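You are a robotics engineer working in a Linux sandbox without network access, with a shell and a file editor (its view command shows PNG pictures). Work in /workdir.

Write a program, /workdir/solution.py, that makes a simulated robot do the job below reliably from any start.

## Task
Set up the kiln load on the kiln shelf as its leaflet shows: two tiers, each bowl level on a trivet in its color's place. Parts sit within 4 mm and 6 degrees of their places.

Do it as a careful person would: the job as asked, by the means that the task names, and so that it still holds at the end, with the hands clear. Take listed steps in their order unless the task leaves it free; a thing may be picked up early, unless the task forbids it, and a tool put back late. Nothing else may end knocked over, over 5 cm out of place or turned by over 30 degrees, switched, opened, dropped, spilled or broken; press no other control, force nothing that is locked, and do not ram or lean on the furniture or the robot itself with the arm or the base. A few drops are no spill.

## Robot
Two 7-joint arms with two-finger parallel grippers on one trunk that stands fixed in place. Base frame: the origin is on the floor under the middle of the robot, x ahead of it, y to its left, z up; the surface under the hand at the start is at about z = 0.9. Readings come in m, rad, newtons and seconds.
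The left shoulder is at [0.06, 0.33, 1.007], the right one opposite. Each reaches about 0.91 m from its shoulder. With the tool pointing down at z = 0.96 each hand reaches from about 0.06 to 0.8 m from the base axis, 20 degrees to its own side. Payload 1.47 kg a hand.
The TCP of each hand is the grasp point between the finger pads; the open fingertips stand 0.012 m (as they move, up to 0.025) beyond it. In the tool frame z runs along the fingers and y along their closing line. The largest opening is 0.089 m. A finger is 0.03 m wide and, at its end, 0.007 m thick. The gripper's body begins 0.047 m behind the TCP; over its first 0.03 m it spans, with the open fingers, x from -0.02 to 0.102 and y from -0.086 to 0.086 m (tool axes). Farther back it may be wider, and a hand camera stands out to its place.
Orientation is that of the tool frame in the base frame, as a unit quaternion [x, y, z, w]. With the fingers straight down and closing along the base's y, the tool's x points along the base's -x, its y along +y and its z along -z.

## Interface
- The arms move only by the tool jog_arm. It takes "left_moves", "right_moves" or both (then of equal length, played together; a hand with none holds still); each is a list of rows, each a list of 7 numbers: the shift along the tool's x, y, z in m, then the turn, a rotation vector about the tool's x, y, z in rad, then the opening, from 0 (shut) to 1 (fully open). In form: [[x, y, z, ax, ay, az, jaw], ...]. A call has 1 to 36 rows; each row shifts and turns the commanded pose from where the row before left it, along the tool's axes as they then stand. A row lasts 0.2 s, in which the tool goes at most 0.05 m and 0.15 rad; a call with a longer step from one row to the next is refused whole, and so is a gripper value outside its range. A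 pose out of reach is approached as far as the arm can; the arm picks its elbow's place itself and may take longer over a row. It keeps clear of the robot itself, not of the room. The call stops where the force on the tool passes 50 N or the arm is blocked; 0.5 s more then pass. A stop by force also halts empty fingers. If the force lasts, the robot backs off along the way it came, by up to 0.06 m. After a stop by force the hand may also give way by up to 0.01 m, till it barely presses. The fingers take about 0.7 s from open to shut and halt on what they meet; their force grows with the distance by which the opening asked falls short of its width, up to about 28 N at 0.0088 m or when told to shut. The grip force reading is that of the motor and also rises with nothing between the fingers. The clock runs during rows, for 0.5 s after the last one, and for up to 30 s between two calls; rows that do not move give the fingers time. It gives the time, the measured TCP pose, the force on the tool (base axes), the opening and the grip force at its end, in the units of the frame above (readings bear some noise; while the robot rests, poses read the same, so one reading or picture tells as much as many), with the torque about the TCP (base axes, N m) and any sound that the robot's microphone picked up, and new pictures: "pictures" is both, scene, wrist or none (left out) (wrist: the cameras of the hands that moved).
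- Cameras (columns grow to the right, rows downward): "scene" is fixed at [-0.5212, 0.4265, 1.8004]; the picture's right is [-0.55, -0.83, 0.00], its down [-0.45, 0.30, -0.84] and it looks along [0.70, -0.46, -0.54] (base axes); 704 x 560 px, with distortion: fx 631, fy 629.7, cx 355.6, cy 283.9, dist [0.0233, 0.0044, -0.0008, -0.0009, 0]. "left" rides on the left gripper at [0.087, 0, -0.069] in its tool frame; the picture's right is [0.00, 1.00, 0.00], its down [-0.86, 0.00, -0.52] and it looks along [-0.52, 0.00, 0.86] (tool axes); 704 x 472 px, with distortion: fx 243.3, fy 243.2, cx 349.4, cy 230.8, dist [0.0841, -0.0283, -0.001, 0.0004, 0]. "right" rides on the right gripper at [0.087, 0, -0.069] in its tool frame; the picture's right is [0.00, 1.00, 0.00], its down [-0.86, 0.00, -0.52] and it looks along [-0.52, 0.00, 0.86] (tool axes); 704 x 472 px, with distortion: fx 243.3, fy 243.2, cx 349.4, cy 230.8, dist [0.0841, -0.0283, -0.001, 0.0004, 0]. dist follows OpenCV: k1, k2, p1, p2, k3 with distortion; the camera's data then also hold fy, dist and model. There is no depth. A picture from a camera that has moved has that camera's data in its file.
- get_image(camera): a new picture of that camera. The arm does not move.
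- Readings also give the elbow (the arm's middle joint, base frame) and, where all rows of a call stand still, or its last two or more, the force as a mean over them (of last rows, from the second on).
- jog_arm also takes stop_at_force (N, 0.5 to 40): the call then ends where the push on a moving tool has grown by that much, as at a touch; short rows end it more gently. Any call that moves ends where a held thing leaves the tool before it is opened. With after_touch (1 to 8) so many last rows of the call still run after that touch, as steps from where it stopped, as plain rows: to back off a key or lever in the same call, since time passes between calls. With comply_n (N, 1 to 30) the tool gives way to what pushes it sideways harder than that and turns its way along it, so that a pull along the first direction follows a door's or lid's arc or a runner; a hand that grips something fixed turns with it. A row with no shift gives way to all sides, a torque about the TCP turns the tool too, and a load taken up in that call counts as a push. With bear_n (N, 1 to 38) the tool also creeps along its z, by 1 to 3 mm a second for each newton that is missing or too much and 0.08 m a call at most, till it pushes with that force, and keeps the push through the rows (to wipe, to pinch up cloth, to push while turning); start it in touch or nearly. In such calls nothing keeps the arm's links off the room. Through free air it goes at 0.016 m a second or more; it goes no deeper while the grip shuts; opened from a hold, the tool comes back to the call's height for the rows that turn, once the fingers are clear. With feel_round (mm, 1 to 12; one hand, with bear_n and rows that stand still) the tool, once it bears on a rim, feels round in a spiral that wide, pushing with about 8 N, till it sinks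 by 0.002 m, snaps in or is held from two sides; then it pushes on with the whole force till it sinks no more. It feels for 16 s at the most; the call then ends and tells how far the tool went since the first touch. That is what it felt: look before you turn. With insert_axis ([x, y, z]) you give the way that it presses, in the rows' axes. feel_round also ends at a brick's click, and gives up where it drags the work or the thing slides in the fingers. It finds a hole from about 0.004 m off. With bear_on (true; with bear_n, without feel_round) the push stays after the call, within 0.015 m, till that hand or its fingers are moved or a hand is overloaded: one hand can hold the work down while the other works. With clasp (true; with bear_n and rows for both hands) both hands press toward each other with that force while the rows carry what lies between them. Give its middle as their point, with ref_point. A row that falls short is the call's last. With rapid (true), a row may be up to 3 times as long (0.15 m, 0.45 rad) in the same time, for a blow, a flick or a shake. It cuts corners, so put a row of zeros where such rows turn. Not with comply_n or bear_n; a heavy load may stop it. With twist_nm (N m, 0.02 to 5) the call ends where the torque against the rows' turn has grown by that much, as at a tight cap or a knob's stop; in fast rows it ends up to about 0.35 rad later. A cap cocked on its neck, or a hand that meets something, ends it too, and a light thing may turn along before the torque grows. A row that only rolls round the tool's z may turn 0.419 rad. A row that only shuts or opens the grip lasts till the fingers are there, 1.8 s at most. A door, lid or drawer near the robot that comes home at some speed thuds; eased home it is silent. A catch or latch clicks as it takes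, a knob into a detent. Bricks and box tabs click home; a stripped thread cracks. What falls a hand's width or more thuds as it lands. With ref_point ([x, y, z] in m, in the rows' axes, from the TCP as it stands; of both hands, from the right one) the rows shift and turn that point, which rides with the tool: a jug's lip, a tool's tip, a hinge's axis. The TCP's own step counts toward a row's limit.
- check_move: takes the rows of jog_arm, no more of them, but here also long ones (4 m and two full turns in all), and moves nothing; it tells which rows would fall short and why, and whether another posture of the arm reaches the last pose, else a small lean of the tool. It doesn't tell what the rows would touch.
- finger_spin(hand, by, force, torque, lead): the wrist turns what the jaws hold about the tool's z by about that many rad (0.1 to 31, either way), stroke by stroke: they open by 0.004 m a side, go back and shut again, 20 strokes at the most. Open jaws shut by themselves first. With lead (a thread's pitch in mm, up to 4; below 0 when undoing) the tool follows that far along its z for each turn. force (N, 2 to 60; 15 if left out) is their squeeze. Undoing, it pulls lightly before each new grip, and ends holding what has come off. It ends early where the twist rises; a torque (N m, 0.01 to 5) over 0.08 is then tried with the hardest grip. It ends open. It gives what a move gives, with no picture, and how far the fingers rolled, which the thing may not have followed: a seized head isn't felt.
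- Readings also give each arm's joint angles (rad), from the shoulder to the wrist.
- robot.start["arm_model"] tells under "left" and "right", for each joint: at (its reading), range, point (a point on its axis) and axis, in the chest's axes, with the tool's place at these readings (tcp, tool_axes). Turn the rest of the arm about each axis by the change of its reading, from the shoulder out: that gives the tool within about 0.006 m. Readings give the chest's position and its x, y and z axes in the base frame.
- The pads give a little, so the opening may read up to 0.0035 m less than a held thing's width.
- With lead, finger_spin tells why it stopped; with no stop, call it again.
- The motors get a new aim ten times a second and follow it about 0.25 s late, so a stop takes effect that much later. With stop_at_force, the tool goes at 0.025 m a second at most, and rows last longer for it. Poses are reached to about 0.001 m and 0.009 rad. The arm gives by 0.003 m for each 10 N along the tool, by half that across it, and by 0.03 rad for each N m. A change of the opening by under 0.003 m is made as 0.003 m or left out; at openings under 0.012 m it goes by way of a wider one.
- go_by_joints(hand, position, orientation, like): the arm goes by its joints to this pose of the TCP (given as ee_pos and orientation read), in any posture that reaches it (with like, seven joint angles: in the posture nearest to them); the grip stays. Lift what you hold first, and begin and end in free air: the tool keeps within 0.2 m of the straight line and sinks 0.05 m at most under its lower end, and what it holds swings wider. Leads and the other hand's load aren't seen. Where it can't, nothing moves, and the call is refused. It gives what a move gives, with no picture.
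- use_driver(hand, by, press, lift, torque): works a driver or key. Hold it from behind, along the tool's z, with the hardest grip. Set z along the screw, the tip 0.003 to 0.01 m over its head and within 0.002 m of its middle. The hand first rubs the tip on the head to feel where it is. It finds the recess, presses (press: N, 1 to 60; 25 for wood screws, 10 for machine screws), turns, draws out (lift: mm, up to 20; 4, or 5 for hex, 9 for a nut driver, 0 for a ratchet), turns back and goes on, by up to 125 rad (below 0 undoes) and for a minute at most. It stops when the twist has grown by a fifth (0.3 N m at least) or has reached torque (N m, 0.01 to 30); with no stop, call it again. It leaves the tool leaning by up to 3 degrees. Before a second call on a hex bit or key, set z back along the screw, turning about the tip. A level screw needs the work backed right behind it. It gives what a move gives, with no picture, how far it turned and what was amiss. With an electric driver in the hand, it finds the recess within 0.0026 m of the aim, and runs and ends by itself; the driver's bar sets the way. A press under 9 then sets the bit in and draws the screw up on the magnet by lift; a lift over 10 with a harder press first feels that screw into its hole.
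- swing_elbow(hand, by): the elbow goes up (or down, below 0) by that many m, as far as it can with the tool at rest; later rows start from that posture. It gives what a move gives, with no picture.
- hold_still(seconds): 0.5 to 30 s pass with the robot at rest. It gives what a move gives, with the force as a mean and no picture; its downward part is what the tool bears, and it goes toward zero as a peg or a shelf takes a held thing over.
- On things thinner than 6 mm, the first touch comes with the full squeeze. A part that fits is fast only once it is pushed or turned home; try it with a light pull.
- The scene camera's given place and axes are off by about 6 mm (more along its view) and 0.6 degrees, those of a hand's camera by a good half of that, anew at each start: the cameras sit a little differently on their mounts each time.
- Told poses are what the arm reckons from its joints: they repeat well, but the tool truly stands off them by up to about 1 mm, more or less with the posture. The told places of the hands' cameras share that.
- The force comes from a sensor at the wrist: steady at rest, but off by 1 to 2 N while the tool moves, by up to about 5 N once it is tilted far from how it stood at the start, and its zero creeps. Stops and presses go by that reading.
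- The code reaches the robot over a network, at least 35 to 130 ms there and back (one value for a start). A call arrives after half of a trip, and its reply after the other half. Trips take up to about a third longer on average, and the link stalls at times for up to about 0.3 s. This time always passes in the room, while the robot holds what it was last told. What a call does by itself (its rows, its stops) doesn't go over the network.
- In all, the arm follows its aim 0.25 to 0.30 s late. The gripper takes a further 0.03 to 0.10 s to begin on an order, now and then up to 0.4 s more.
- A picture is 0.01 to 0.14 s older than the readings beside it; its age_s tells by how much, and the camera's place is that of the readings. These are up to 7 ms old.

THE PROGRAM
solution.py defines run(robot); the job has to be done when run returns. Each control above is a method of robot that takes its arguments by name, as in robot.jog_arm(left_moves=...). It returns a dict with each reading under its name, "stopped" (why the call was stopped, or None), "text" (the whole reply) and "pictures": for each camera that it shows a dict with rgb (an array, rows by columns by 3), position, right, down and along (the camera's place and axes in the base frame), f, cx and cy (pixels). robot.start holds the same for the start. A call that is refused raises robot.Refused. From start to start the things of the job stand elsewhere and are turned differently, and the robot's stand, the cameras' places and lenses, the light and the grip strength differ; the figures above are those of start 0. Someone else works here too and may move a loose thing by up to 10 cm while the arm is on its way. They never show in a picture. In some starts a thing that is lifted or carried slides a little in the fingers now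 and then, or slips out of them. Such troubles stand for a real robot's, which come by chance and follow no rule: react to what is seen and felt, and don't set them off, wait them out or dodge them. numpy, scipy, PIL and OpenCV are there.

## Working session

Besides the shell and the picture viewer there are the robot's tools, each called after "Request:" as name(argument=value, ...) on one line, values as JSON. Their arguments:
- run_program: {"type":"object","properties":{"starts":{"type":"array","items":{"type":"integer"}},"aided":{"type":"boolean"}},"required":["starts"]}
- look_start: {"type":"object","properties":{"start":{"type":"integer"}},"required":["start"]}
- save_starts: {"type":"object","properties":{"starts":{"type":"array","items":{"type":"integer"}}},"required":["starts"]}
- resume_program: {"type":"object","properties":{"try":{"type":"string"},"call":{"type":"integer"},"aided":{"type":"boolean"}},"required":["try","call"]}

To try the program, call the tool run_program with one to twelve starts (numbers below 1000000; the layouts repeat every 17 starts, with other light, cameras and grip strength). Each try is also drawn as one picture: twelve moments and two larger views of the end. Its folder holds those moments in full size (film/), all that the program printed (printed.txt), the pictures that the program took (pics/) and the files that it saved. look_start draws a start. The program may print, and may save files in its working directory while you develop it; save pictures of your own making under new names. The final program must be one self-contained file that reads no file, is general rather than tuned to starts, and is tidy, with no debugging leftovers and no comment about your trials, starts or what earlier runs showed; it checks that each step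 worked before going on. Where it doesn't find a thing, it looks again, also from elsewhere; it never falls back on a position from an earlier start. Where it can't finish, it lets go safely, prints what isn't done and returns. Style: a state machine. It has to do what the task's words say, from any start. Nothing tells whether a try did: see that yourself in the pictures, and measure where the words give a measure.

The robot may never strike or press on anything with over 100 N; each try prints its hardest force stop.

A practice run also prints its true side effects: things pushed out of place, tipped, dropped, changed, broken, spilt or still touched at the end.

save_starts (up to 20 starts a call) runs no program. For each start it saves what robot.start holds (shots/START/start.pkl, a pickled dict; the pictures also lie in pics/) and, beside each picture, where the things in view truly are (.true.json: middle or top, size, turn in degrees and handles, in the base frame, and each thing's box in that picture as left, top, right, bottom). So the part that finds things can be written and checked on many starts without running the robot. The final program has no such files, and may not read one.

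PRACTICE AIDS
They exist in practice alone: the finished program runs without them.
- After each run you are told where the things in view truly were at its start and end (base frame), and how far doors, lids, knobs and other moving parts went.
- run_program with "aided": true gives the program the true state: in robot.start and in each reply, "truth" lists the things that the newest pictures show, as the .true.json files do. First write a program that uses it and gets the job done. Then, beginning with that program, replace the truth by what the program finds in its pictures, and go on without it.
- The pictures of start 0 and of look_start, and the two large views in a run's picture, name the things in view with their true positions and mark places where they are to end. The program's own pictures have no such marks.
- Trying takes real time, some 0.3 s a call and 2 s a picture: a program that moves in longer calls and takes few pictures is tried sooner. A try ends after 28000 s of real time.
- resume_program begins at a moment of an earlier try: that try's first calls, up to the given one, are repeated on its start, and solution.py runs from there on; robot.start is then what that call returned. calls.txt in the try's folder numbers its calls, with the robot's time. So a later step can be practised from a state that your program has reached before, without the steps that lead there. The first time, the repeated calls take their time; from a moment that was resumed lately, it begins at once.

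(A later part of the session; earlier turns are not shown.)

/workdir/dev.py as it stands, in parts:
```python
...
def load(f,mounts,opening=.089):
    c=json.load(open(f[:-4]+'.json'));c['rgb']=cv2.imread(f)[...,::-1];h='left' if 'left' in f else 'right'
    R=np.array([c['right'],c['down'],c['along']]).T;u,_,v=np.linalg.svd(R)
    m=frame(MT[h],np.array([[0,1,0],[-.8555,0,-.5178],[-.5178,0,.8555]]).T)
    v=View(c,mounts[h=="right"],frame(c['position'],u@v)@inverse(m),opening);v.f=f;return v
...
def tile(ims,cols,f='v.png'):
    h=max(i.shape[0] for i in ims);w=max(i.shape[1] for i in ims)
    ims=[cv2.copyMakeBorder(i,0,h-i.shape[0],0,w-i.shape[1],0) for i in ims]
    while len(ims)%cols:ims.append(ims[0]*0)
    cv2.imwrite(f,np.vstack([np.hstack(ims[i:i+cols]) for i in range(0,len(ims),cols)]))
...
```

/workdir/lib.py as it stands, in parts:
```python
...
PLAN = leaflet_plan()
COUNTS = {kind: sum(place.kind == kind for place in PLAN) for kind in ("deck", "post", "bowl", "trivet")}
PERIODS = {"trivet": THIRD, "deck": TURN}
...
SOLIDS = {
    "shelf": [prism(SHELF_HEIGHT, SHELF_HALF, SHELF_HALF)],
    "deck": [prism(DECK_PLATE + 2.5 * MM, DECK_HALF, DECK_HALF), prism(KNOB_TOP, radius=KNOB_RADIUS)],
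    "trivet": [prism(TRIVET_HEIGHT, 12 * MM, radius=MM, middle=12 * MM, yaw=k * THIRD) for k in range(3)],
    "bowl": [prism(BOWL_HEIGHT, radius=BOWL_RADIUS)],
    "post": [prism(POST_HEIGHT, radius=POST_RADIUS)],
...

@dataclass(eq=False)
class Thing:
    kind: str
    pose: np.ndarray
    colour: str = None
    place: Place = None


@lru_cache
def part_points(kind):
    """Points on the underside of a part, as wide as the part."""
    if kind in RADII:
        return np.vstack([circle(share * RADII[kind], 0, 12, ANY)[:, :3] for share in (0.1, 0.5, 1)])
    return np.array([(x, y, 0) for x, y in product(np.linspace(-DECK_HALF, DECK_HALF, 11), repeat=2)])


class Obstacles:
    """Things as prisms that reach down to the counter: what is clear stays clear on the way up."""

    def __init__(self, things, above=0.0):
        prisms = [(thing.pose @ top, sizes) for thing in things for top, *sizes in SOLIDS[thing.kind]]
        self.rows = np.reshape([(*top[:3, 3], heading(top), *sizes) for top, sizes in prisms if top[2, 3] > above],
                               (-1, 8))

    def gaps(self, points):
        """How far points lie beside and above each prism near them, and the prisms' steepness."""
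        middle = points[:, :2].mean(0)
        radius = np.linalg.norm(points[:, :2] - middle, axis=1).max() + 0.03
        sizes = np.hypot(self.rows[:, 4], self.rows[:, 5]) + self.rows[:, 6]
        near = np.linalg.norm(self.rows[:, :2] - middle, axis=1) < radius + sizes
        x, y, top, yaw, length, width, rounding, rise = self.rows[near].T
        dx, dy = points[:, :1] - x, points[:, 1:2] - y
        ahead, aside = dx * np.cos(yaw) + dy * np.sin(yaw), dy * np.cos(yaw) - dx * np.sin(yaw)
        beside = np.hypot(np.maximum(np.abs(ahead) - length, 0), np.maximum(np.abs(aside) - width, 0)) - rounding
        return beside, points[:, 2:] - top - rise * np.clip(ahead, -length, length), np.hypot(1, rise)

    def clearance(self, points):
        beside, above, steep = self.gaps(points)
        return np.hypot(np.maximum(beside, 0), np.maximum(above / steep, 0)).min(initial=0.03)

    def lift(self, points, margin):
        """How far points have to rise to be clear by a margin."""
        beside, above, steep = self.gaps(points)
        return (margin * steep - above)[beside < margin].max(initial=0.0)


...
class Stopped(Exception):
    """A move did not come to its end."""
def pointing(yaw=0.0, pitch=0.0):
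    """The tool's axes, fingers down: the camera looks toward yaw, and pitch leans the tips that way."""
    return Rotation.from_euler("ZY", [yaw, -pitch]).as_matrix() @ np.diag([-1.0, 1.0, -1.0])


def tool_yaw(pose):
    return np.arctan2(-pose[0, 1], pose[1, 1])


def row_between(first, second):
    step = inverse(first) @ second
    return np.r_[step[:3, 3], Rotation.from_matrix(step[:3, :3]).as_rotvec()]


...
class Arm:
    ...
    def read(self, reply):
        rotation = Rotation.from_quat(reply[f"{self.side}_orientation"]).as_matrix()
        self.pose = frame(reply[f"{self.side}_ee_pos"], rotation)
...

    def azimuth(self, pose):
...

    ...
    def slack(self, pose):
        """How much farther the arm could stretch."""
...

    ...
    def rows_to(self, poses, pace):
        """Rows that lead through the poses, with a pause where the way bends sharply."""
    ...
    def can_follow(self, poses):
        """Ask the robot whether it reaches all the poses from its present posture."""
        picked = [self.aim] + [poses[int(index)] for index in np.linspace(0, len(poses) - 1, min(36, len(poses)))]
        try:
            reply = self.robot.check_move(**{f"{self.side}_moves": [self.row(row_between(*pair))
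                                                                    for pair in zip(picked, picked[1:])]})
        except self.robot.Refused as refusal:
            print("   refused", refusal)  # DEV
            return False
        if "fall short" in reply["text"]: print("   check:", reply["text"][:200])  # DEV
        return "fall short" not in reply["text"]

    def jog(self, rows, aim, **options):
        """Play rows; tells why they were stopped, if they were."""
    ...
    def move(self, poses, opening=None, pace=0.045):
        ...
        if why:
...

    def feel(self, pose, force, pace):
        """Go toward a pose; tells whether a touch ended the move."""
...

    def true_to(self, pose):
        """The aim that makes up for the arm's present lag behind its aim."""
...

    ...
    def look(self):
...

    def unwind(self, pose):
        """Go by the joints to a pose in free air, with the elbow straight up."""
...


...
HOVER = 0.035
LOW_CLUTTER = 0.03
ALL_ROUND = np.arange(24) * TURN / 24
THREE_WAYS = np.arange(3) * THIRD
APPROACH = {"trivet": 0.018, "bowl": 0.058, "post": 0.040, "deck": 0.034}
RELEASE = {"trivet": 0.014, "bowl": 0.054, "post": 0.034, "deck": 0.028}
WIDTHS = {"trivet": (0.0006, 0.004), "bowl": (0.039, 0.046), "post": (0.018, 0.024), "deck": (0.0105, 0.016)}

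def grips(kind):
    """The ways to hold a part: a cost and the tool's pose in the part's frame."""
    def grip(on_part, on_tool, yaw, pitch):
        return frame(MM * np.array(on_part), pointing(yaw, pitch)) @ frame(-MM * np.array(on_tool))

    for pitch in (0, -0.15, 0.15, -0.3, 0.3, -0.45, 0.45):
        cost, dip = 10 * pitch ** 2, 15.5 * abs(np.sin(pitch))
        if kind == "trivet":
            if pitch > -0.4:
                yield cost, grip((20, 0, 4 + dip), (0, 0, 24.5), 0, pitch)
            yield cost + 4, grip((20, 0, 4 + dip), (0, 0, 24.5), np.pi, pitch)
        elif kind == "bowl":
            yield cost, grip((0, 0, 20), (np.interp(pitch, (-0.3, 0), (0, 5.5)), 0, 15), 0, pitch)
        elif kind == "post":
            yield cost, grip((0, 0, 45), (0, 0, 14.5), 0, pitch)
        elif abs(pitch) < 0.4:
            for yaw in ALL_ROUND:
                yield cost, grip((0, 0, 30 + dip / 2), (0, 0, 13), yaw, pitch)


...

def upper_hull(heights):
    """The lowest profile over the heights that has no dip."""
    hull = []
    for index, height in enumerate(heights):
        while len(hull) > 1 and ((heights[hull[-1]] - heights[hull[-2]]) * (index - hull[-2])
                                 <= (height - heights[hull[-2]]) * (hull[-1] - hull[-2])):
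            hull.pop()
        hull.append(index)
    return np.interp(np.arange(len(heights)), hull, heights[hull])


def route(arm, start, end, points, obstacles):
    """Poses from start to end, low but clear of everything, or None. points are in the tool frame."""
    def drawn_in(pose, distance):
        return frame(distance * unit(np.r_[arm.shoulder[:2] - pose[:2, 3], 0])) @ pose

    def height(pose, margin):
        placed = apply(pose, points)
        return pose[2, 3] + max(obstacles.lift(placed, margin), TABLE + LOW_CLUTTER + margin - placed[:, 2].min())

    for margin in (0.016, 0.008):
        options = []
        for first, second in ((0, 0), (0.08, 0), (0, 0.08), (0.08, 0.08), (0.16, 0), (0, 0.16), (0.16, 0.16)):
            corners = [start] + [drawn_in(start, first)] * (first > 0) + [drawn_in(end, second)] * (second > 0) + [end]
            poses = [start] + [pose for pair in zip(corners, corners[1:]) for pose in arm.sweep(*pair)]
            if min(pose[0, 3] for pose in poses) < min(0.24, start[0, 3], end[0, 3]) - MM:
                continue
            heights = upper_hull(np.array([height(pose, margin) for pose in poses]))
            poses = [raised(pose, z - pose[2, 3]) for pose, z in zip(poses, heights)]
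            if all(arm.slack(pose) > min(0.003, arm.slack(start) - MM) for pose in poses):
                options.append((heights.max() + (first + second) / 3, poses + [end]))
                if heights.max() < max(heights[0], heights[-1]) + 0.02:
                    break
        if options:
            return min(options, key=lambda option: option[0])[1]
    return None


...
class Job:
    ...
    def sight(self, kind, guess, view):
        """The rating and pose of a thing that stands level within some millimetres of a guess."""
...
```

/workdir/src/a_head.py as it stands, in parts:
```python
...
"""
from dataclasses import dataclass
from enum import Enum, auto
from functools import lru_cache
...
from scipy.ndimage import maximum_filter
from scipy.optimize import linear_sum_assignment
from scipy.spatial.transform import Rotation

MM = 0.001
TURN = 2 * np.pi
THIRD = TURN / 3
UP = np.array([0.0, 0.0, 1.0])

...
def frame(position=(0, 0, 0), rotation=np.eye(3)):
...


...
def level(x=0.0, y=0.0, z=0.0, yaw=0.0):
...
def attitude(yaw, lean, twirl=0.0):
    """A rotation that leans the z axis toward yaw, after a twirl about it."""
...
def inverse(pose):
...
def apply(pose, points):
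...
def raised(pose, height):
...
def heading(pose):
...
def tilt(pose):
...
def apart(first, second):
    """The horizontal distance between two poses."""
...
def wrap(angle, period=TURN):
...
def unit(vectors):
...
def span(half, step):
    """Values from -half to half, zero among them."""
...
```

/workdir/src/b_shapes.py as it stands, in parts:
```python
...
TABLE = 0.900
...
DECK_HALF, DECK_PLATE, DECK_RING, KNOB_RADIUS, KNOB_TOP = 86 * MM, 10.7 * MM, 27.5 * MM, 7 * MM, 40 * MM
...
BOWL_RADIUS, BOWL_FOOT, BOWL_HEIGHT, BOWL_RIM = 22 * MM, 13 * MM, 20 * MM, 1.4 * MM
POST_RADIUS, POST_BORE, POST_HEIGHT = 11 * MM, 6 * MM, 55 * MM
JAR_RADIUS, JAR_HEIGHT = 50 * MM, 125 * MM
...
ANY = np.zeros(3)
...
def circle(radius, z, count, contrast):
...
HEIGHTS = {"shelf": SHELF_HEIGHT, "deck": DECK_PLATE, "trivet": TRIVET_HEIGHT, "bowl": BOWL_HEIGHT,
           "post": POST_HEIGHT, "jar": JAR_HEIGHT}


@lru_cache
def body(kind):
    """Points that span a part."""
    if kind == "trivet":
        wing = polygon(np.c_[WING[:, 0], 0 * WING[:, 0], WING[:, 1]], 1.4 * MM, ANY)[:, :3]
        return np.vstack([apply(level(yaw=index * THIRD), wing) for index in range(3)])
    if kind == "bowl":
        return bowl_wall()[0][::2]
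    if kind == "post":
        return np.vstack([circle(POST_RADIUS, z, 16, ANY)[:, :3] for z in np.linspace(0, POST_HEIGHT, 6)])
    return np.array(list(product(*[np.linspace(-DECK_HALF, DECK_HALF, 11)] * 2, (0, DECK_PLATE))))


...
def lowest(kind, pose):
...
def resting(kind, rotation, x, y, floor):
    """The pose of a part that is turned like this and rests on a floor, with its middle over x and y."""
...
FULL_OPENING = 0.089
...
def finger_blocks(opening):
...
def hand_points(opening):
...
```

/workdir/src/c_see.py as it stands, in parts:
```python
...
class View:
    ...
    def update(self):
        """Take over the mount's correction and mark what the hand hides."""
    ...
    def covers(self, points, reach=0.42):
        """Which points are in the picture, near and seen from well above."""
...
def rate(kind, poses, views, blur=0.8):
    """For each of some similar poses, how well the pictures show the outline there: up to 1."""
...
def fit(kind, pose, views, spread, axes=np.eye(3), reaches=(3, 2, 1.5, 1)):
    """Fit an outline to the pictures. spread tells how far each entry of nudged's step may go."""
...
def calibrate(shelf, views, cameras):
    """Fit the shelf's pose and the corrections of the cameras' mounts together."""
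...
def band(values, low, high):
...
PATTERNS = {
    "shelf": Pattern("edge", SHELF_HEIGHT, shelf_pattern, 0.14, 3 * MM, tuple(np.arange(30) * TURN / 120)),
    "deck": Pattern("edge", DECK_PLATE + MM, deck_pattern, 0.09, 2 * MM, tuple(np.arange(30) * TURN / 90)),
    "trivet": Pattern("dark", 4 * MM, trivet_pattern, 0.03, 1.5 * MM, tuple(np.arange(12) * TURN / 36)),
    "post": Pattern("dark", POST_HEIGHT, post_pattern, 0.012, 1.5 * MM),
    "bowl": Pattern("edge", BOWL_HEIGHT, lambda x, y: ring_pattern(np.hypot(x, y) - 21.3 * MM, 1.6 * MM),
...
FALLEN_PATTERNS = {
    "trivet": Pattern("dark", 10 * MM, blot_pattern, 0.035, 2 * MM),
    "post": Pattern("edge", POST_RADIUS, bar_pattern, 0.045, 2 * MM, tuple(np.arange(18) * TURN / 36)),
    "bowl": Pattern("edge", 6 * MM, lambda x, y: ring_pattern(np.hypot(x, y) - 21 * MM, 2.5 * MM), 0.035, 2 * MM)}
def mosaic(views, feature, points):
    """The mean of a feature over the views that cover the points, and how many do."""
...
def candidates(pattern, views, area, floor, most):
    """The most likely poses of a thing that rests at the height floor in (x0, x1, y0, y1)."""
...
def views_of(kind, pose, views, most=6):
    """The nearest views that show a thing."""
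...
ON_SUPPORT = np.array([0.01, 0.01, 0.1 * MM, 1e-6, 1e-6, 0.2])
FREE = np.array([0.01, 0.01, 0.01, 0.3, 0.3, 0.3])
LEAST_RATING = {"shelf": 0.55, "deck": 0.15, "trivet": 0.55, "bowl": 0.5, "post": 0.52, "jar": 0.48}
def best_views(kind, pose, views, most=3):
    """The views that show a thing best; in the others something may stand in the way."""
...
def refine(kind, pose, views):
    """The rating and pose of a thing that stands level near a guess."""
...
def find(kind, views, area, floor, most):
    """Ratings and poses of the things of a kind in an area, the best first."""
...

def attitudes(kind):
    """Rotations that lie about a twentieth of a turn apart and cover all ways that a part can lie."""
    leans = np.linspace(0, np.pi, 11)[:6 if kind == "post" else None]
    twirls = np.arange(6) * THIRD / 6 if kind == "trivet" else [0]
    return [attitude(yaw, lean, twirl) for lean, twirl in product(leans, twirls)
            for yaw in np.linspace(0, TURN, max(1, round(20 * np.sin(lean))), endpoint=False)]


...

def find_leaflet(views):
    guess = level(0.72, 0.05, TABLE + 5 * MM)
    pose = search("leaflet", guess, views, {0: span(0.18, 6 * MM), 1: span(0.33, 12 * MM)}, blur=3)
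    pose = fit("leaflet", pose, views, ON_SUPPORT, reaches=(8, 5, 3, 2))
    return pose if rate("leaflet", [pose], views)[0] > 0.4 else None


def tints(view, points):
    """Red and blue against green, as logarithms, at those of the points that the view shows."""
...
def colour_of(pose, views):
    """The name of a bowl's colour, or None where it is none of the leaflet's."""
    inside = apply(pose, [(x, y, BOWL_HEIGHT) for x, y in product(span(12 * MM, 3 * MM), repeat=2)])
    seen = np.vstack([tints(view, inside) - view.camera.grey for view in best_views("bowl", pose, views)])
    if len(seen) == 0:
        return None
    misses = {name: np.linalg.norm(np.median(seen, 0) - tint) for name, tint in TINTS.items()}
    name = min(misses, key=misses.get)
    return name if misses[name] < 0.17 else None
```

View /workdir/v.png

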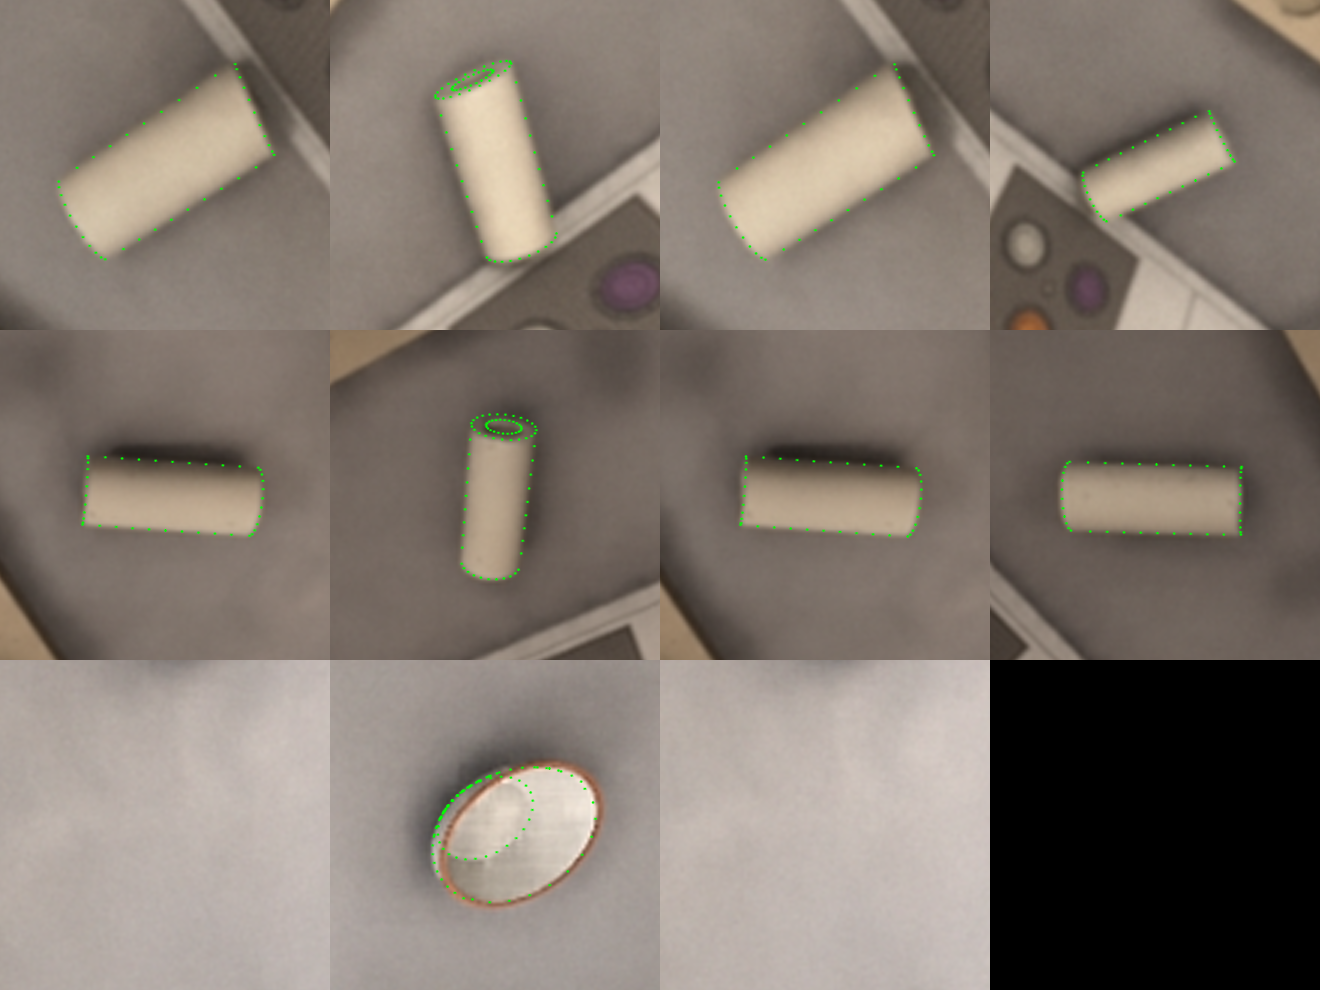

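```bash
cd /workdir && python - <<'E'
s=open('src/c_see.py').read()
a=s.index("def attitudes(kind)");b=s.index("def find_leaflet")
s=s[:a]+'''def sight(kind, guess, views):
    """The rating and pose of a thing that has at most slid some millimetres from a guess."""
    reach = 3 * MM if kind == "deck" else 6 * MM
    steps = {0: span(reach, MM), 1: span(reach, MM)}
    if kind == "trivet":
        steps[5] = span(0.1, 0.05)
    pose = fit(kind, search(kind, guess, views, steps), views, ON_SUPPORT, reaches=(4, 2, 1.5, 1))
    return rate(kind, [pose], views)[0], pose


def measure(kind, guess, views):
    """Like sight, but from several sides, so that it also shows where a thing is tilted or raised."""
    _, slid = sight(kind, guess, views)
    views = best_views(kind, slid, views)
    freed = fit(kind, slid, views, FREE)
    ratings = [rate(kind, [pose], views)[0] for pose in (slid, freed)]
    differs = tilt(inverse(slid) @ freed) > LEANING or abs((middle(kind, freed) - middle(kind, slid))[2]) > 3 * MM
    print('     free', kind, np.round(ratings, 2), fmt(inverse(slid) @ freed), file=LOG)  # DEV
    return (ratings[1], freed) if differs and ratings[1] > ratings[0] + 0.02 else (ratings[0], slid)


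def best_fit(kind, starts, shifts, views, spread):
    """The rating and pose of the best fit that begins at one of the starts, moved by one of the shifts."""
    guesses = []
    for start in starts:
        poses = np.tile(start, (len(shifts), 1, 1))
        poses[:, :3, 3] += shifts
        ratings = rate(kind, poses, views, blur=2.5)
        guesses.append((ratings.max(), poses[ratings.argmax()]))
    poses = [fit(kind, pose, views, spread, reaches=(6, 5, 4, 3, 2, 1.5, 1))
             for _, pose in sorted(guesses, key=lambda guess: -guess[0])[:6]]
    return max(((rate(kind, [pose], best_views(kind, pose, views))[0], pose) for pose in poses),
               key=lambda each: each[0])


def find_resting(kind, point, floor, views):
    """The rating and pose of a part that has come to rest on a floor, any way up, near a point."""
    starts = [resting(kind, attitude(yaw, lean), *point[:2], floor) for lean in RESTS[kind] for yaw in ALL_ROUND]
    return best_fit(kind, starts, np.array(list(product(*[span(12 * MM, 3 * MM)] * 2, [0]))), views, ON_SUPPORT)


def find_leaning(kind, point, views):
    """The rating and pose of a part that leans on something, with its middle near a point."""
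    leans = np.linspace(0, np.pi, 11)[:6 if kind == "post" else None]
    twirls = np.arange(6) * THIRD / 6 if kind == "trivet" else [0]
    rotations = [attitude(yaw, lean, twirl) for lean, twirl in product(leans, twirls)
                 for yaw in np.linspace(0, TURN, max(1, round(20 * np.sin(lean))), endpoint=False)]
    starts = [frame(point - HEIGHTS[kind] / 2 * rotation[:, 2], rotation) for rotation in rotations]
    return best_fit(kind, starts, np.array(list(product(span(9 * MM, 4.5 * MM), repeat=3))), views, FREE)


def bare_spots(views, area):
    """Points of the counter round which the pictures show nothing."""
    xs, ys = np.arange(*area[:2], 3 * MM), np.arange(*area[2:], 3 * MM)
    points = np.stack(np.broadcast_arrays(xs[:, None], ys, TABLE), -1)
    image, count = mosaic(views, "edge", points)
    busy = maximum_filter((image > 0.2) | (count < 2), 27, mode="constant", cval=True)
    return list(points[::10, ::10][~busy[::10, ::10]])


'''+s[b:]
s=s.replace('''    inside = apply(pose, [(x, y, BOWL_HEIGHT) for x, y in product(span(12 * MM, 3 * MM), repeat=2)])
''','''    inside = apply(pose, [(x, y, 0.7 * BOWL_HEIGHT) for x, y in product(span(9 * MM, 3 * MM), repeat=2)])
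''')
s=s.replace("FREE = np","LEANING = 0.07\nFREE = np")
open('src/c_see.py','w').write(s)

s=open('src/a_head.py').read()
s=s.replace("UP = np.array","ALL_ROUND = np.arange(24) * TURN / 24\nTHREE_WAYS = np.arange(3) * THIRD\nUP = np.array")
s=s.replace("from scipy.optimize import linear_sum_assignment\n","")
s=s.replace("from dataclasses import dataclass\n","from dataclasses import dataclass, field\n")
s=s.replace("MM = 0.001\n","LOG = open('log.txt', 'w', buffering=1); DROP = 0.0  # DEV\nMM = 0.001\n")
open('src/a_head.py','w').write(s)

s=open('src/b_shapes.py').read()
s=s.replace('''           "post": POST_HEIGHT, "jar": JAR_HEIGHT}
''','''           "post": POST_HEIGHT, "jar": JAR_HEIGHT}
# How far a part leans when it is at rest on a flat floor.
RESTS = {"trivet": (0, -np.pi / 2, np.pi), "bowl": (0, np.pi), "post": (0, np.pi / 2)}
''')
s=s.replace('''    return np.array(list(product(*[np.linspace(-DECK_HALF, DECK_HALF, 11)] * 2, (0, DECK_PLATE))))''','''    if kind == "jar":
        return circle(JAR_RADIUS, 0, 24, ANY)[:, :3]
    return np.array(list(product(*[np.linspace(-DECK_HALF, DECK_HALF, 11)] * 2, (0, HEIGHTS[kind]))))''')
s=s.replace('"""Points that span a part."""','"""Points that span a thing."""')
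open('src/b_shapes.py','w').write(s)

s=open('src/d_world.py').read()
a=s.index("RADII =");b=s.index("    def gaps(")
s=s[:a]+'''

@dataclass(eq=False)
class Thing:
    """A thing where it was last seen. misses holds the tool's poses at grasps of it that failed."""
    kind: str
    pose: np.ndarray
    colour: str = None
    place: Place = None
    lost: bool = False
    misses: list = field(default_factory=list)

    @property
    def middle(self):
        return middle(self.kind, self.pose)

    @property
    def upright(self):
        return tilt(self.pose) < LEANING

    @property
    def stray(self):
        """Whether it is neither in its place nor standing on the counter."""
        return self.place is None and not (self.upright and self.pose[2, 3] < TABLE + 4 * MM)

    def prisms(self):
        if self.upright:
            return [(self.pose @ top, *sizes) for top, *sizes in SOLIDS[self.kind]]
        points = apply(self.pose, body(self.kind))
        centre, (length, width), angle = cv2.minAreaRect(np.float32(points[:, :2] / MM))
        top = points[:, 2].max() + (KNOB_TOP - DECK_PLATE) * (self.kind == "deck")
        return [(level(*np.multiply(centre, MM), top, np.radians(angle)), length * MM / 2, width * MM / 2, 0, 0)]


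class Obstacles:
    """Things as prisms that reach down to the counter: what is clear stays clear on the way up."""

    def __init__(self, things, above=0.0):
        self.rows = np.reshape([(*top[:3, 3], heading(top), *sizes) for thing in things
                                for top, *sizes in thing.prisms() if top[2, 3] > above], (-1, 8))

'''+s[b:]
open('src/d_world.py','w').write(s)

s=open('src/f_plan.py').read()
s=s.replace("ALL_ROUND = np.arange(24) * TURN / 24\nTHREE_WAYS = np.arange(3) * THIRD\n","")
a=s.index("def grips(kind)");b=s.index("def upper_hull")
s=s[:a]+'''# The leans at which a fallen part may be set down, the best first. A bowl on its rim rolls upright.
RIGHTING = {"trivet": (0, -np.pi / 2, np.pi), "bowl": (0, 1.66, np.pi), "post": (0, np.pi / 2), "deck": (0,)}


def hold(on_part, on_tool, yaw, pitch):
    """The tool's pose in a part's frame that brings two points together, given in millimetres."""
    return frame(MM * np.array(on_part), pointing(yaw, pitch)) @ frame(-MM * np.array(on_tool))


def upright_grips(kind):
    """The ways to hold a part that stands and stays upright, each with a cost."""
    for pitch in (0, -0.15, 0.15, -0.3, 0.3, -0.45, 0.45):
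        dip = 15.5 * abs(np.sin(pitch))
        if kind == "trivet":
            if pitch > -0.4:
                yield 0, hold((20, 0, 4 + dip), (0, 0, 24.5), 0, pitch)
            yield 4, hold((20, 0, 4 + dip), (0, 0, 24.5), np.pi, pitch)
        elif kind == "bowl":
            yield 0, hold((0, 0, 20), (np.interp(pitch, (-0.3, 0), (0, 5.5)), 0, 15), 0, pitch)
        elif kind == "post":
            yield 0, hold((0, 0, 45), (0, 0, 14.5), 0, pitch)
        elif abs(pitch) < 0.4:
            for yaw in ALL_ROUND:
                yield 0, hold((0, 0, 30 + dip / 2), (0, 0, 13), yaw, pitch)


def turning_grips(kind):
    """Ways to hold a part from any side, down to the corner of the fingertips, each with a cost."""
    pinch, tip = {"trivet": ((19.5, 0, 10), 24.5), "bowl": ((0, 0, 17), 24), "post": ((0, 0, 42), 25.5)}[kind]
    pads = [(0, 0, 10), (0.3, 0, 6), (1, 0, 2)] + [(cost, side * aside, inset) for side in (1, -1) for cost, aside, inset
                                                   in ((0.5, 9, 6), (1, 9, 3), (1.5, 14, 1))]
    other_wings = body("trivet")[len(body("trivet")) // 3:]
    for (cost, aside, inset), yaw, pitch in product(pads, (0, np.pi), np.arange(36) * TURN / 36):
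        grip = hold(pinch, (aside, 0, tip - inset), yaw, pitch)
        x, y, z = apply(inverse(grip), other_wings).T / MM
        if kind != "trivet" or not np.any((np.abs(x) < 16.5) & (np.abs(y) < 22) & (z < tip + 1)):
            yield cost, grip


def like_poses(kind, pose, seated=False):
    """The poses that are as good as this one. On its trivet a bowl is held between the wings."""
    yaws = {"deck": [0], "trivet": THREE_WAYS, "bowl": THREE_WAYS if seated else ALL_ROUND, "post": ALL_ROUND}
    poses = [pose]
    if kind in ("bowl", "post") and np.sin(tilt(pose)) > LEANING:
        poses = [frame(pose[:3, 3], attitude(np.arctan2(pose[1, 2], pose[0, 2]), tilt(pose)))]
    if kind == "post" and tilt(pose) > 1:
        poses.append(poses[0] @ frame(POST_HEIGHT * UP, attitude(0, np.pi)))
    return [each @ level(yaw=yaw) for each in poses for yaw in yaws[kind]]


def shortfall(value, least, ample):
    """A cost that is nought from ample on, one at least, and endless under that."""
    return np.inf if value < least else max(0.0, (ample - value) / (ample - least)) ** 2


def pose_cost(arm, tool, points, obstacles, floor=TABLE):
    """How awkward a pose of the tool is: by its lean, the arm's reach and what is near the hand."""
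    lean, roll = np.pi - tilt(tool), abs(tool[2, 1])
    if lean > 1.1 or roll > 0.5 or (points @ tool[2, :3]).min() + tool[2, 3] < floor + 1.2 * MM:
        return np.inf
    cost = (5 * lean ** 2 + 20 * roll ** 2 + shortfall(np.pi - abs(arm.twist(tool)), 0.3, 0.8)
            + 2 * shortfall(min(arm.slack(tool), arm.slack(raised(tool, HOVER))), 0.006, 0.04))
    if cost == np.inf:
        return cost
    return cost + 5 * shortfall(obstacles.clearance(apply(tool, points)), 3 * MM, 11 * MM)


'''+s[b:]
s=s.replace("def route(arm, start, end, points, obstacles):","def route(arm, start, end, points, obstacles, least_height):")
s=s.replace("def height(pose, margin):","def height(pose, margin, floor):").replace("TABLE + LOW_CLUTTER + margin","TABLE + floor + margin")
s=s.replace("    for margin in (0.016, 0.008):","    for margin, floor in ((0.016, least_height), (0.016, LOW_CLUTTER), (0.008, LOW_CLUTTER)):").replace("height(pose, margin) for","height(pose, margin, floor) for")
a=s.index("@dataclass(eq=False)\nclass Transfer")
s=s[:a]+'''@dataclass(eq=False)
class Transfer:
    """A way to bring a part to a goal; place is None where the goal is a spot on the counter."""
    cost: float
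    arm: Arm
    part: Thing
    grip: np.ndarray
    source: np.ndarray
    goal: np.ndarray
    place: Place
    setbacks: int = 0


def surroundings(things, part, pose):
    """What the hand has to keep clear of while it holds a part at a pose, and the floor there."""
    floor = lowest(part.kind, pose)
    others = [thing for thing in things if thing is not part
              and not (part.kind == "bowl" and thing.kind == "trivet" and apart(thing.pose, pose) < 8 * MM)]
    return Obstacles(others, above=floor + 6 * MM), floor


def transfers(arms, things, part, goals, place):
    """The ways to bring a part with one grasp to one of the goals, which are pairs of cost and poses."""
    kind = part.kind
    plain = kind == "deck" or (part.upright and all(tilt(poses[0]) < LEANING for _, poses in goals))
    points = np.vstack([hand_points(APPROACH[kind]), *finger_blocks(WIDTHS[kind][1])])
    starts = [(0, like_poses(kind, part.pose), surroundings(things, part, part.pose))]
    ends = [(cost, poses, surroundings(things, part, poses[0])) for cost, poses in goals]

    def rated(arm, grip, choices):
        costs = [(extra + pose_cost(arm, pose @ grip, points, *near), pose)
                 for extra, poses, near in choices for pose in poses]
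        return sorted((each for each in costs if each[0] < np.inf), key=lambda each: each[0])[:24]

    for arm, (cost, grip) in product(arms, upright_grips(kind) if plain else turning_grips(kind)):
        sources = rated(arm, grip, starts)
        targets = rated(arm, grip, ends) if sources else []
        for first, source in sources if targets else []:
            first += 6 * sum(np.linalg.norm(row_between(miss, source @ grip) * (20, 20, 20, 1, 1, 1)) < 0.4
                             for miss in part.misses)
            twist = arm.twist(source @ grip)
            second, target = min(((each + 0.1 * abs(arm.twist(pose @ grip) - twist), pose) for each, pose in targets),
                                 key=lambda each: each[0])
            turning = 0.05 * abs(twist - arm.twist(arm.aim))
            yield Transfer(cost + first + second + turning + 0.3 * arm.parked, arm, part, grip, source, target, place)
'''
open('src/f_plan.py','w').write(s)

s=open('src/e_arm.py').read()
s=s.replace('print("   refused", refusal)','print("   refused", refusal, file=LOG)').replace('print("   check:", reply["text"][:200])','print("   check:", reply["text"][:250].replace("\\n", " "), file=LOG)')
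open('src/e_arm.py','w').write(s)
E
cat > src/g_job.py <<'E'


# ------------------------------------------------------------------------------------------------
# What is known about the counter
# ------------------------------------------------------------------------------------------------

COUNTER = (0.2, 0.86, -0.82, 0.52)
SURE_RATING = 0.72
SHIFT_ALLOWED, TURN_ALLOWED = 2.5 * MM, 0.06


class World:
    """The things where they were last seen, and the spots of the counter that take a part."""

    def __init__(self):
        self.things, self.spots = [], []

    def all_of(self, kind):
        return [thing for thing in self.things if thing.kind == kind]

    def the(self, kind):
        return self.all_of(kind)[0]

    def parts(self):
        return [thing for thing in self.things if thing.kind in COUNTS]

    def seen(self, but=None):
        return [thing for thing in self.things if thing is not but and not thing.lost]

    def open_places(self):
        filled = [thing.place for thing in self.things]
        return [place for place in PLAN if place not in filled]

    def goal_of(self, place):
        return self.the(place.base).pose @ place.pose

    def shift(self, base, pose):
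        """Note a new pose of a thing; what is placed on it goes along."""
        change = pose @ inverse(base.pose)
        base.pose = pose
        for thing in self.things:
            if thing.place and thing.place.base == base.kind:
                self.shift(thing, change @ thing.pose)
        return change

    def fills(self, part, place):
        """Whether a part stands level in a place."""
        off = inverse(self.goal_of(place)) @ part.pose
        turned = abs(wrap(heading(off), PERIODS[part.kind])) if part.kind in PERIODS else 0
        return (part.upright and np.hypot(*off[:2, 3]) < SHIFT_ALLOWED and abs(off[2, 3]) < 3 * MM
                and turned < TURN_ALLOWED)

    def over(self, thing):
        """The decks and bowls that lie over a thing."""
        reach = {"deck": 1.3 * DECK_HALF, "bowl": 12 * MM * (thing.kind == "trivet")}
        return [part for part in self.seen(but=thing) if part.kind in reach
                and part.middle[2] > thing.middle[2] + 4 * MM
                and np.linalg.norm((part.middle - thing.middle)[:2]) < reach[part.kind]]

    def vacate(self, part):
        """Note that a part has to move, and with it all that is placed on it or over it."""
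        part.place = None
        for other in self.parts():
            if other.place and (other.place.base == part.kind or other in self.over(part)):
                self.vacate(other)

    def floor_at(self, point, but):
        flat = Obstacles(thing for thing in self.seen(but) if thing.kind not in RESTS)
        return TABLE + flat.lift(np.array([[*point[:2], TABLE]]), 0)

    def is_free(self, kind, pose):
        """Whether a thing could stand on the counter at a pose without being inside another."""
        return Obstacles(self.seen()).clearance(apply(pose, 0.4 * body(kind))) > 0

    def could_be(self, thing, pose, views):
        """Whether a pose that the pictures suggest for a lost thing is possible."""
        centre, points = middle(thing.kind, pose), apply(pose, body(thing.kind))
        twins = [other for other in self.seen(but=thing) if other.kind == thing.kind]
        floor, low = self.floor_at(centre, but=thing), points[:, 2].min()
        at_rest = min(abs(tilt(pose) - abs(lean)) for lean in RESTS.get(thing.kind, [0])) < LEANING
        borne = (at_rest and low < floor + 3 * MM) or Obstacles(self.seen(but=thing)).clearance(points) < 3 * MM
        showing = views_of(thing.kind, pose, views)
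        return (borne and centre[2] > floor + 3 * MM and low > TABLE - 3 * MM and len(showing) > 1
                and all(np.linalg.norm(twin.middle - centre) > 17 * MM for twin in twins)
                and (thing.kind != "bowl" or colour_of(pose, showing) == thing.colour))

    def note_shelf(self, views, cameras):
        """Find the shelf, and learn from it how the cameras sit."""
        guesses = candidates(PATTERNS["shelf"], views, COUNTER, TABLE, 1)
        showing = views_of("shelf", guesses[0], views, most=len(views)) if guesses else []
        if not showing:
            return False
        _, pose = refine("shelf", calibrate(guesses[0], showing, cameras), showing)
        pose = calibrate(pose, showing, cameras)
        if rate("shelf", [pose], showing)[0] < LEAST_RATING["shelf"]:
            return False
        counter = np.array(list(product(np.arange(0.36, 0.8, 0.02), np.arange(-0.7, 0.4, 0.02), [TABLE])))
        for camera in cameras:
            camera.grey = np.median(np.vstack([tints(view, counter[view.covers(counter)]) for view in views
                                               if view.camera is camera and view.covers(counter).any()]), 0)
        for view in views:
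            view.update()
        self.things.append(Thing("shelf", pose))
        return True

    def note_loose(self, views):
        """Add the things on the counter that are not known yet, and the spots between them."""
        if not self.all_of("leaflet") and (pose := find_leaflet(views)) is not None:
            self.things.append(Thing("leaflet", pose))
        for kind, count in {"jar": 1, **COUNTS}.items():
            if len(self.all_of(kind)) == count:
                continue
            for rating, pose in find(kind, views, COUNTER, TABLE, 2 * count + 2):
                colour = colour_of(pose, views_of(kind, pose, views)) if kind == "bowl" else None
                if kind == "bowl" and colour in [thing.colour for thing in self.things]:
                    continue
                if len(self.all_of(kind)) < count and self.is_free(kind, pose):
                    self.things.append(Thing(kind, pose, colour))
                    self.spots += [pose[:3, 3]] * (kind in COUNTS)
        if self.spots:
            low, high = np.min(self.spots, 0) - 0.04, np.max(self.spots, 0) + 0.04
            self.spots += bare_spots(views, (low[0], high[0], low[1], high[1]))

    def review(self, views, spot):
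        """Measure the things round a spot anew, and note those that are gone."""
        for thing in sorted(self.seen(), key=lambda thing: thing.pose[2, 3]):
            if thing.kind in ("jar", "leaflet") or self.over(thing):
                continue
            showing = views_of(thing.kind, thing.pose, views)
            if len(showing) > 2 and np.linalg.norm((thing.middle - spot)[:2]) < 0.14:
                rating, pose = measure(thing.kind, thing.pose, showing)
                thing.lost = rating < 0.85 * LEAST_RATING[thing.kind]
                print('   review', thing.kind, thing.colour or '', '%.2f' % rating, fmt(inverse(thing.pose) @ pose), 'off ' + fmt(inverse(self.goal_of(thing.place)) @ pose) if thing.place else '', 'LOST' * int(thing.lost), file=LOG)  # DEV
                if not thing.lost:
                    self.shift(thing, pose)

    def sightings(self, thing, views, area):
        """Rounds of ratings and poses for a lost thing: first at rest on a floor, then leaning."""
        kind = thing.kind
        floors = [TABLE] + [base.pose[2, 3] + HEIGHTS[base.kind] for base in self.seen(but=thing)
                            if base.kind in ("shelf", "deck") and kind in RESTS]
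        own = [self.goal_of(thing.place)[2, 3]] if thing.place else []
        found = [each for floor in floors + own for each in find(kind, views, area, floor, 8)]
        if kind not in RESTS:
            yield found
            return

        def hints(height, most):
            for floor in floors:
                guesses = [guess for guess in candidates(FALLEN_PATTERNS[kind], views, area, floor + height, 40)
                           if self.floor_at(guess[:3, 3], but=thing) < floor + 4 * MM + height
                           and (floor == TABLE or self.floor_at(guess[:3, 3], but=thing) > floor - 4 * MM)
                           and len(views_of(kind, guess, views)) > 1
                           and all(other.kind != kind or np.linalg.norm(other.middle - guess[:3, 3] - 0.01 * UP) > 0.015
                                   for other in self.seen(but=thing))]
                yield from ((guess[:3, 3], views_of(kind, guess, views, most=4)) for guess in guesses[:most])

        yield found + [find_resting(kind, point, point[2], showing) for point, showing in hints(0, 6)]
        near = Obstacles(self.seen(but=thing))
        for height in (5 * MM, 18 * MM):
            yield [find_leaning(kind, point + 11 * MM * UP, showing) for point, showing in hints(height, 4)
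                   if near.clearance(point[None]) < 0.028]

    def relocate(self, thing, views, area):
        """Seek a lost thing in the pictures."""
        best, penalty = (LEAST_RATING[thing.kind], None), 0.0
        for found in self.sightings(thing, views, area):
            for rating, pose in found:
                print('     hyp', thing.kind, '%.2f' % rating, np.round(middle(thing.kind, pose), 3), 'tilt %.0f' % np.degrees(tilt(pose)), self.could_be(thing, pose, views), file=LOG) if rating > .5 else 0  # DEV
                if rating - penalty > best[0] and self.could_be(thing, pose, views):
                    best = rating - penalty, pose
            if best[0] > SURE_RATING:
                break
            penalty = 0.04
        if best[1] is not None:
            _, pose = measure(thing.kind, best[1], views_of(thing.kind, best[1], views))
            if thing.kind == "post" and pose[2, 2] < 0:
                pose = pose @ frame(POST_HEIGHT * UP, attitude(0, np.pi))
            print('   found', thing.kind, thing.colour or '', '%.2f' % best[0], np.round(middle(thing.kind, pose), 3), 'tilt %.0f' % np.degrees(tilt(pose)), 'from', np.round(thing.middle, 3), file=LOG)  # DEV
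            thing.lost = False
            self.shift(thing, pose)

    def free_spots(self, part):
        """The best spots to set a part down, as pairs of cost and point."""
        shape = body("deck") if part.kind == "deck" else np.vstack([circle(r, 0, 12, ANY)[:, :3] for r in (0.01, 0.03)])
        others, shelf = Obstacles(self.seen(but=part)), self.the("shelf").middle
        costs = [(2 * shortfall(others.clearance(spot + shape), 8 * MM, 0.03) + 3 * np.linalg.norm(spot - part.middle)
                  + 4 * np.linalg.norm(spot - shelf), spot) for spot in self.spots]
        best = []
        for cost, spot in sorted(costs, key=lambda each: each[0]):
            if cost < np.inf and len(best) < 8 and all(np.linalg.norm(spot - other) > 0.05 for _, other in best):
                best.append((cost, spot))
        return best


# ------------------------------------------------------------------------------------------------
# The job
# ------------------------------------------------------------------------------------------------

SURVEY_HEIGHT = 1.12
LEFTWARD, RIGHTWARD = np.pi / 2, -np.pi / 2
# Stops of each hand: x, y, yaw and pitch.
SURVEY_STOPS = {
    "left": [(0.40, 0.37, LEFTWARD, 0), (0.40, 0.17, LEFTWARD, 0), (0.40, -0.03, LEFTWARD, 0),
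             (0.46, 0.05, 3.0, -0.35), (0.53, 0.0, RIGHTWARD, 0), (0.55, 0.18, RIGHTWARD, 0),
             (0.55, 0.37, RIGHTWARD, 0)],
    "right": [(0.54, -0.62, LEFTWARD, 0), (0.58, -0.47, LEFTWARD, 0), (0.59, -0.32, LEFTWARD, 0),
              (0.57, -0.17, LEFTWARD, 0), (0.43, -0.08, 3.3, -0.3), (0.46, -0.05, 0, 0.3),
              (0.38, -0.03, RIGHTWARD, 0), (0.46, -0.20, RIGHTWARD, 0), (0.52, -0.37, RIGHTWARD, 0),
              (0.52, -0.54, RIGHTWARD, 0)]}
SURVEY_OFFSETS = ((0, 0, 0), (-0.06, 0.06, 0), (-0.03, -0.04, -0.03))
IN_HAND = np.array([2 * MM, 0.7 * MM, 2 * MM, 0.01, 0.05, 0.01])
MOST_TRIES = 16


class State(Enum):
    SURVEY = auto()      # find every thing
    CHOOSE = auto()      # plan the next transfer
    APPROACH = auto()    # stop over the part and look
    GRASP = auto()
    CARRY = auto()       # stop over the goal and look
    SET_DOWN = auto()
    CHECK = auto()       # look at the part from above
    INSPECT = auto()     # look at a spot from all sides
    SEARCH = auto()      # look all over the counter for what is lost
    RECOVER = auto()     # get the hand clear after a move that was stopped
    FINISH = auto()
    END = auto()


class Job:
    def __init__(self, robot):
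        self.robot = robot
        self.arms = [Arm(robot, "left"), Arm(robot, "right")]
        self.world = World()
        self.tries = dict.fromkeys(PLAN, 0)
        self.task = None        # the transfer under way
        self.held = None        # the part's pose in the tool frame, while it is held
        self.pictured = None    # the same, as a free fit saw it at the grasp
        self.spot = None        # where to inspect
        self.inspected = False  # whether the load was inspected since a part was last set down
        self.troubles = self.searches = 0

    def run(self):
        state = State.SURVEY
        while state is not State.END:
            try:
                state = getattr(self, state.name.lower())()
            except (Stopped, self.robot.Refused) as trouble:
                print(f"{state.name.lower()} was stopped: {str(trouble)[:60]}")  # DEV
                self.note(f"STOP {state.name.lower()}: {str(trouble)[:150]}")  # DEV
                self.troubles += 1
                given_up = State.END if state is State.FINISH else State.FINISH
                state = given_up if state is State.FINISH or self.troubles > 3 * MOST_TRIES else State.RECOVER

    def note(self, *what):  # DEV
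        print('%5.0f' % max(arm.reply['t'] for arm in self.arms), *what, file=LOG)  # DEV

    def true(self, arm, kind, pose):  # DEV
        ts = [t for t in arm.reply.get('truth') or [] if t['name'].split()[-1] == kind]  # DEV
        if not ts: return ''  # DEV
        t = min(ts, key=lambda t: np.linalg.norm(np.array(t['centre']) - middle(kind, pose)))  # DEV
        y = np.radians(t['yaw'] + 90); p = np.array(t['centre'])  # DEV
        if np.linalg.norm(p - middle(kind, pose)) > .03 or tilt(pose) > .3: return 'T' + str([t['centre'], t['tilt']])  # DEV
        if kind == 'trivet': p[:2] -= .0063 * np.array([np.cos(y), np.sin(y)])  # DEV
        p[2] = t['foot_top_z'][0]; return 'T<%.1f %.1f %.1f|%.1f t%d>' % (*(MM ** -1 * pose[:3, :3].T @ (p - pose[:3, 3])), np.degrees(wrap(y - heading(pose), PERIODS.get(kind, TURN))), t['tilt'])  # DEV

    # -- moving and looking ----------------------------------------------------------------------

    def way(self, arm, start, end, opening, part=None, held=None):
        """A route for the hand, and for the part that it holds. An empty hand stays above all parts."""
        points = hand_points(opening)
        if part is None:
            return route(arm, start, end, points, Obstacles(self.world.things), POST_HEIGHT)
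        points = np.vstack([points, apply(held, body(part.kind))])
        return route(arm, start, end, points, Obstacles(self.world.seen(but=part)), LOW_CLUTTER)

    def go(self, arm, end, opening=None):
        carrying = self.held is not None and self.task.arm is arm
        width = round(max(arm.opening, opening or 0), 3)
        poses = self.way(arm, arm.aim, end, width, *((self.task.part, self.held) if carrying else ()))
        if poses is None:
            raise Stopped("there is no clear way")
        if carrying and self.task.place and self.tries[self.task.place] == 1 and RNG.random() < DROP * (self.task.part.kind != 'deck'):  # DEV
            rows = arm.rows_to(poses, .03); k = RNG.integers(4, max(5, len(rows) - 1)); rows = rows[:k + 2]  # DEV
            for r in rows[k:]: r[6] = min(1, APPROACH[self.task.part.kind] / FULL_OPENING + .2)  # DEV
            arm.jog(rows, arm.aim); arm.aim = arm.pose; raise Stopped('forced drop')  # DEV
        arm.move(poses, opening, pace=0.03 if carrying else 0.045)

    def parking(self, arm, twist):
        spot = level(0.3, 0.52 * arm.sign, 1.14)
        return frame(spot[:3, 3], pointing(arm.azimuth(spot) + np.pi + twist))

    def park(self, arm):
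        pose = self.parking(arm, np.clip(arm.twist(arm.aim), -1.5, 1.5))
        self.go(arm, pose)
        if np.abs(arm.joints[[2, 4]]).max() > 0.25:
            arm.unwind(pose)
        arm.parked = True

    def make_room(self, arm):
        for other in self.arms:
            if other is not arm and not other.parked:
                self.park(other)

    def travel(self, arm, end, opening=None):
        """Go clear of everything to a pose; the other arm makes room first."""
        self.make_room(arm)
        self.go(arm, end, opening)

    def pictures_from(self, arm, poses):
        """Pictures from those of the poses that the hand can get to."""
        views = []
        for pose in poses:
            self.make_room(arm)
            way = self.way(arm, arm.aim, pose, FULL_OPENING)
            if way and arm.can_follow(way):
                arm.move(way, FULL_OPENING)
                views.append(arm.look())
        return views

    def tour(self, offset):
        """Pictures of the whole counter from both hands."""
        return [view for arm in self.arms for view in self.pictures_from(
            arm, [frame(np.add((x, y, SURVEY_HEIGHT), offset), pointing(yaw, pitch))
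                  for x, y, yaw, pitch in SURVEY_STOPS[arm.side]])]

    def circuit(self, arm, spot):
        """Poses from which the hand's camera sees a spot from four sides, and what they cost."""
        obstacles, poses, total = Obstacles(self.world.things), [], 0.5 * arm.parked
        inward = unit(np.r_[arm.shoulder[:2] - spot[:2], 0])
        for twist in np.array([2.35, 0.8, -0.8, -2.35]) * np.copysign(1, arm.twist(arm.aim)):
            rotation = pointing(arm.azimuth(frame(spot)) + np.pi + twist)
            position = np.r_[spot[:2], max(1.05, spot[2] + 0.12)] + 0.025 * rotation[:, 0]
            options = [(step / 0.04 + pose_cost(arm, pose, hand_points(FULL_OPENING), obstacles), pose)
                       for step in np.arange(7) * 0.04 for pose in [frame(position + step * inward, rotation)]]
            cost, pose = min(options, key=lambda option: option[0])
            poses += [pose] * int(cost < np.inf)
            total += min(cost, 10)
        return total, poses

    def follow_base(self, place, view):
        """Measure the shelf or deck anew; gives how that moves it, or None where it is not there."""
        base = self.world.the(place.base)
        pose = fit(base.kind, base.pose, [view], (MM, MM, 1e-6, 1e-6, 1e-6, 0.005), reaches=(4, 3, 2, 1.5))
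        rating = rate(base.kind, [pose], [view])[0]
        self.note('  base', base.kind, '%.2f' % rating, fmt(inverse(base.pose) @ pose), self.true(self.task.arm, base.kind, pose))  # DEV
        return self.world.shift(base, pose) if rating > 0.6 * LEAST_RATING[base.kind] else None

    # -- planning --------------------------------------------------------------------------------

    def first_workable(self, options):
        """The cheapest of the transfers that has clear routes and that the robot can reach."""
        for task in sorted(options, key=lambda option: option.cost)[:60]:
            arm, opening = task.arm, APPROACH[task.part.kind]
            pick, put = task.source @ task.grip, task.goal @ task.grip
            there = self.way(arm, arm.aim, raised(pick, HOVER), opening)
            back = there and self.way(arm, pick, raised(put, HOVER), opening, task.part, inverse(task.grip))
            if not back:
                continue
            self.make_room(arm)
            if arm.can_follow(there + [pick] + back + [put]):
                return task
            if not arm.parked:
                self.park(arm)
                return self.first_workable(options)
        return None

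    def to_place(self, parts, place):
        goals = [(0, like_poses(place.kind, self.world.goal_of(place), seated=True))]
        return self.first_workable([task for part in parts
                                    for task in transfers(self.arms, self.world.things, part, goals, place)])

    def to_counter(self, part):
        """A transfer to a free spot that leaves a part as nearly upright as one grasp can."""
        yaws = [heading(part.pose)] if part.kind == "deck" else ALL_ROUND
        spots = self.world.free_spots(part)
        for lean in RIGHTING[part.kind]:
            goals = [(cost, [resting(part.kind, attitude(yaw, lean), *spot[:2], TABLE) for yaw in yaws])
                     for cost, spot in spots]
            if task := self.first_workable(list(transfers(self.arms, self.world.things, part, goals, None))):
                return task
        return None

    def plans(self, place, fitting):
        """Transfers that lead to filling a place, the most direct first; None for one that is not possible."""
        strays = [part for part in self.world.parts() if part.stray]
        wanted = [max(strays, key=lambda part: part.middle[2])] if strays else fitting
        if len(strays) < 2:
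            yield self.to_place([part for part in wanted if part in fitting and part.upright], place)
        yield from map(self.to_counter, wanted)
        gaps = {part: Obstacles([part]).clearance(apply(wanted[0].pose, body(wanted[0].kind)))
                for part in self.world.parts() if part is not wanted[0] and not self.world.over(part)}
        yield from (self.to_counter(part) for part in sorted(gaps, key=gaps.get)
                    if gaps[part] < 0.03 and part.kind != "deck")

    # -- states ----------------------------------------------------------------------------------

    def survey(self):
        world, views = self.world, []
        for arm in reversed(self.arms):
            arm.unwind(self.parking(arm, arm.sign * -1.5))
            arm.parked = True
        for offset in SURVEY_OFFSETS:
            views += self.tour(offset)
            if world.things or world.note_shelf(views, [arm.camera for arm in self.arms]):
                world.note_loose(views)
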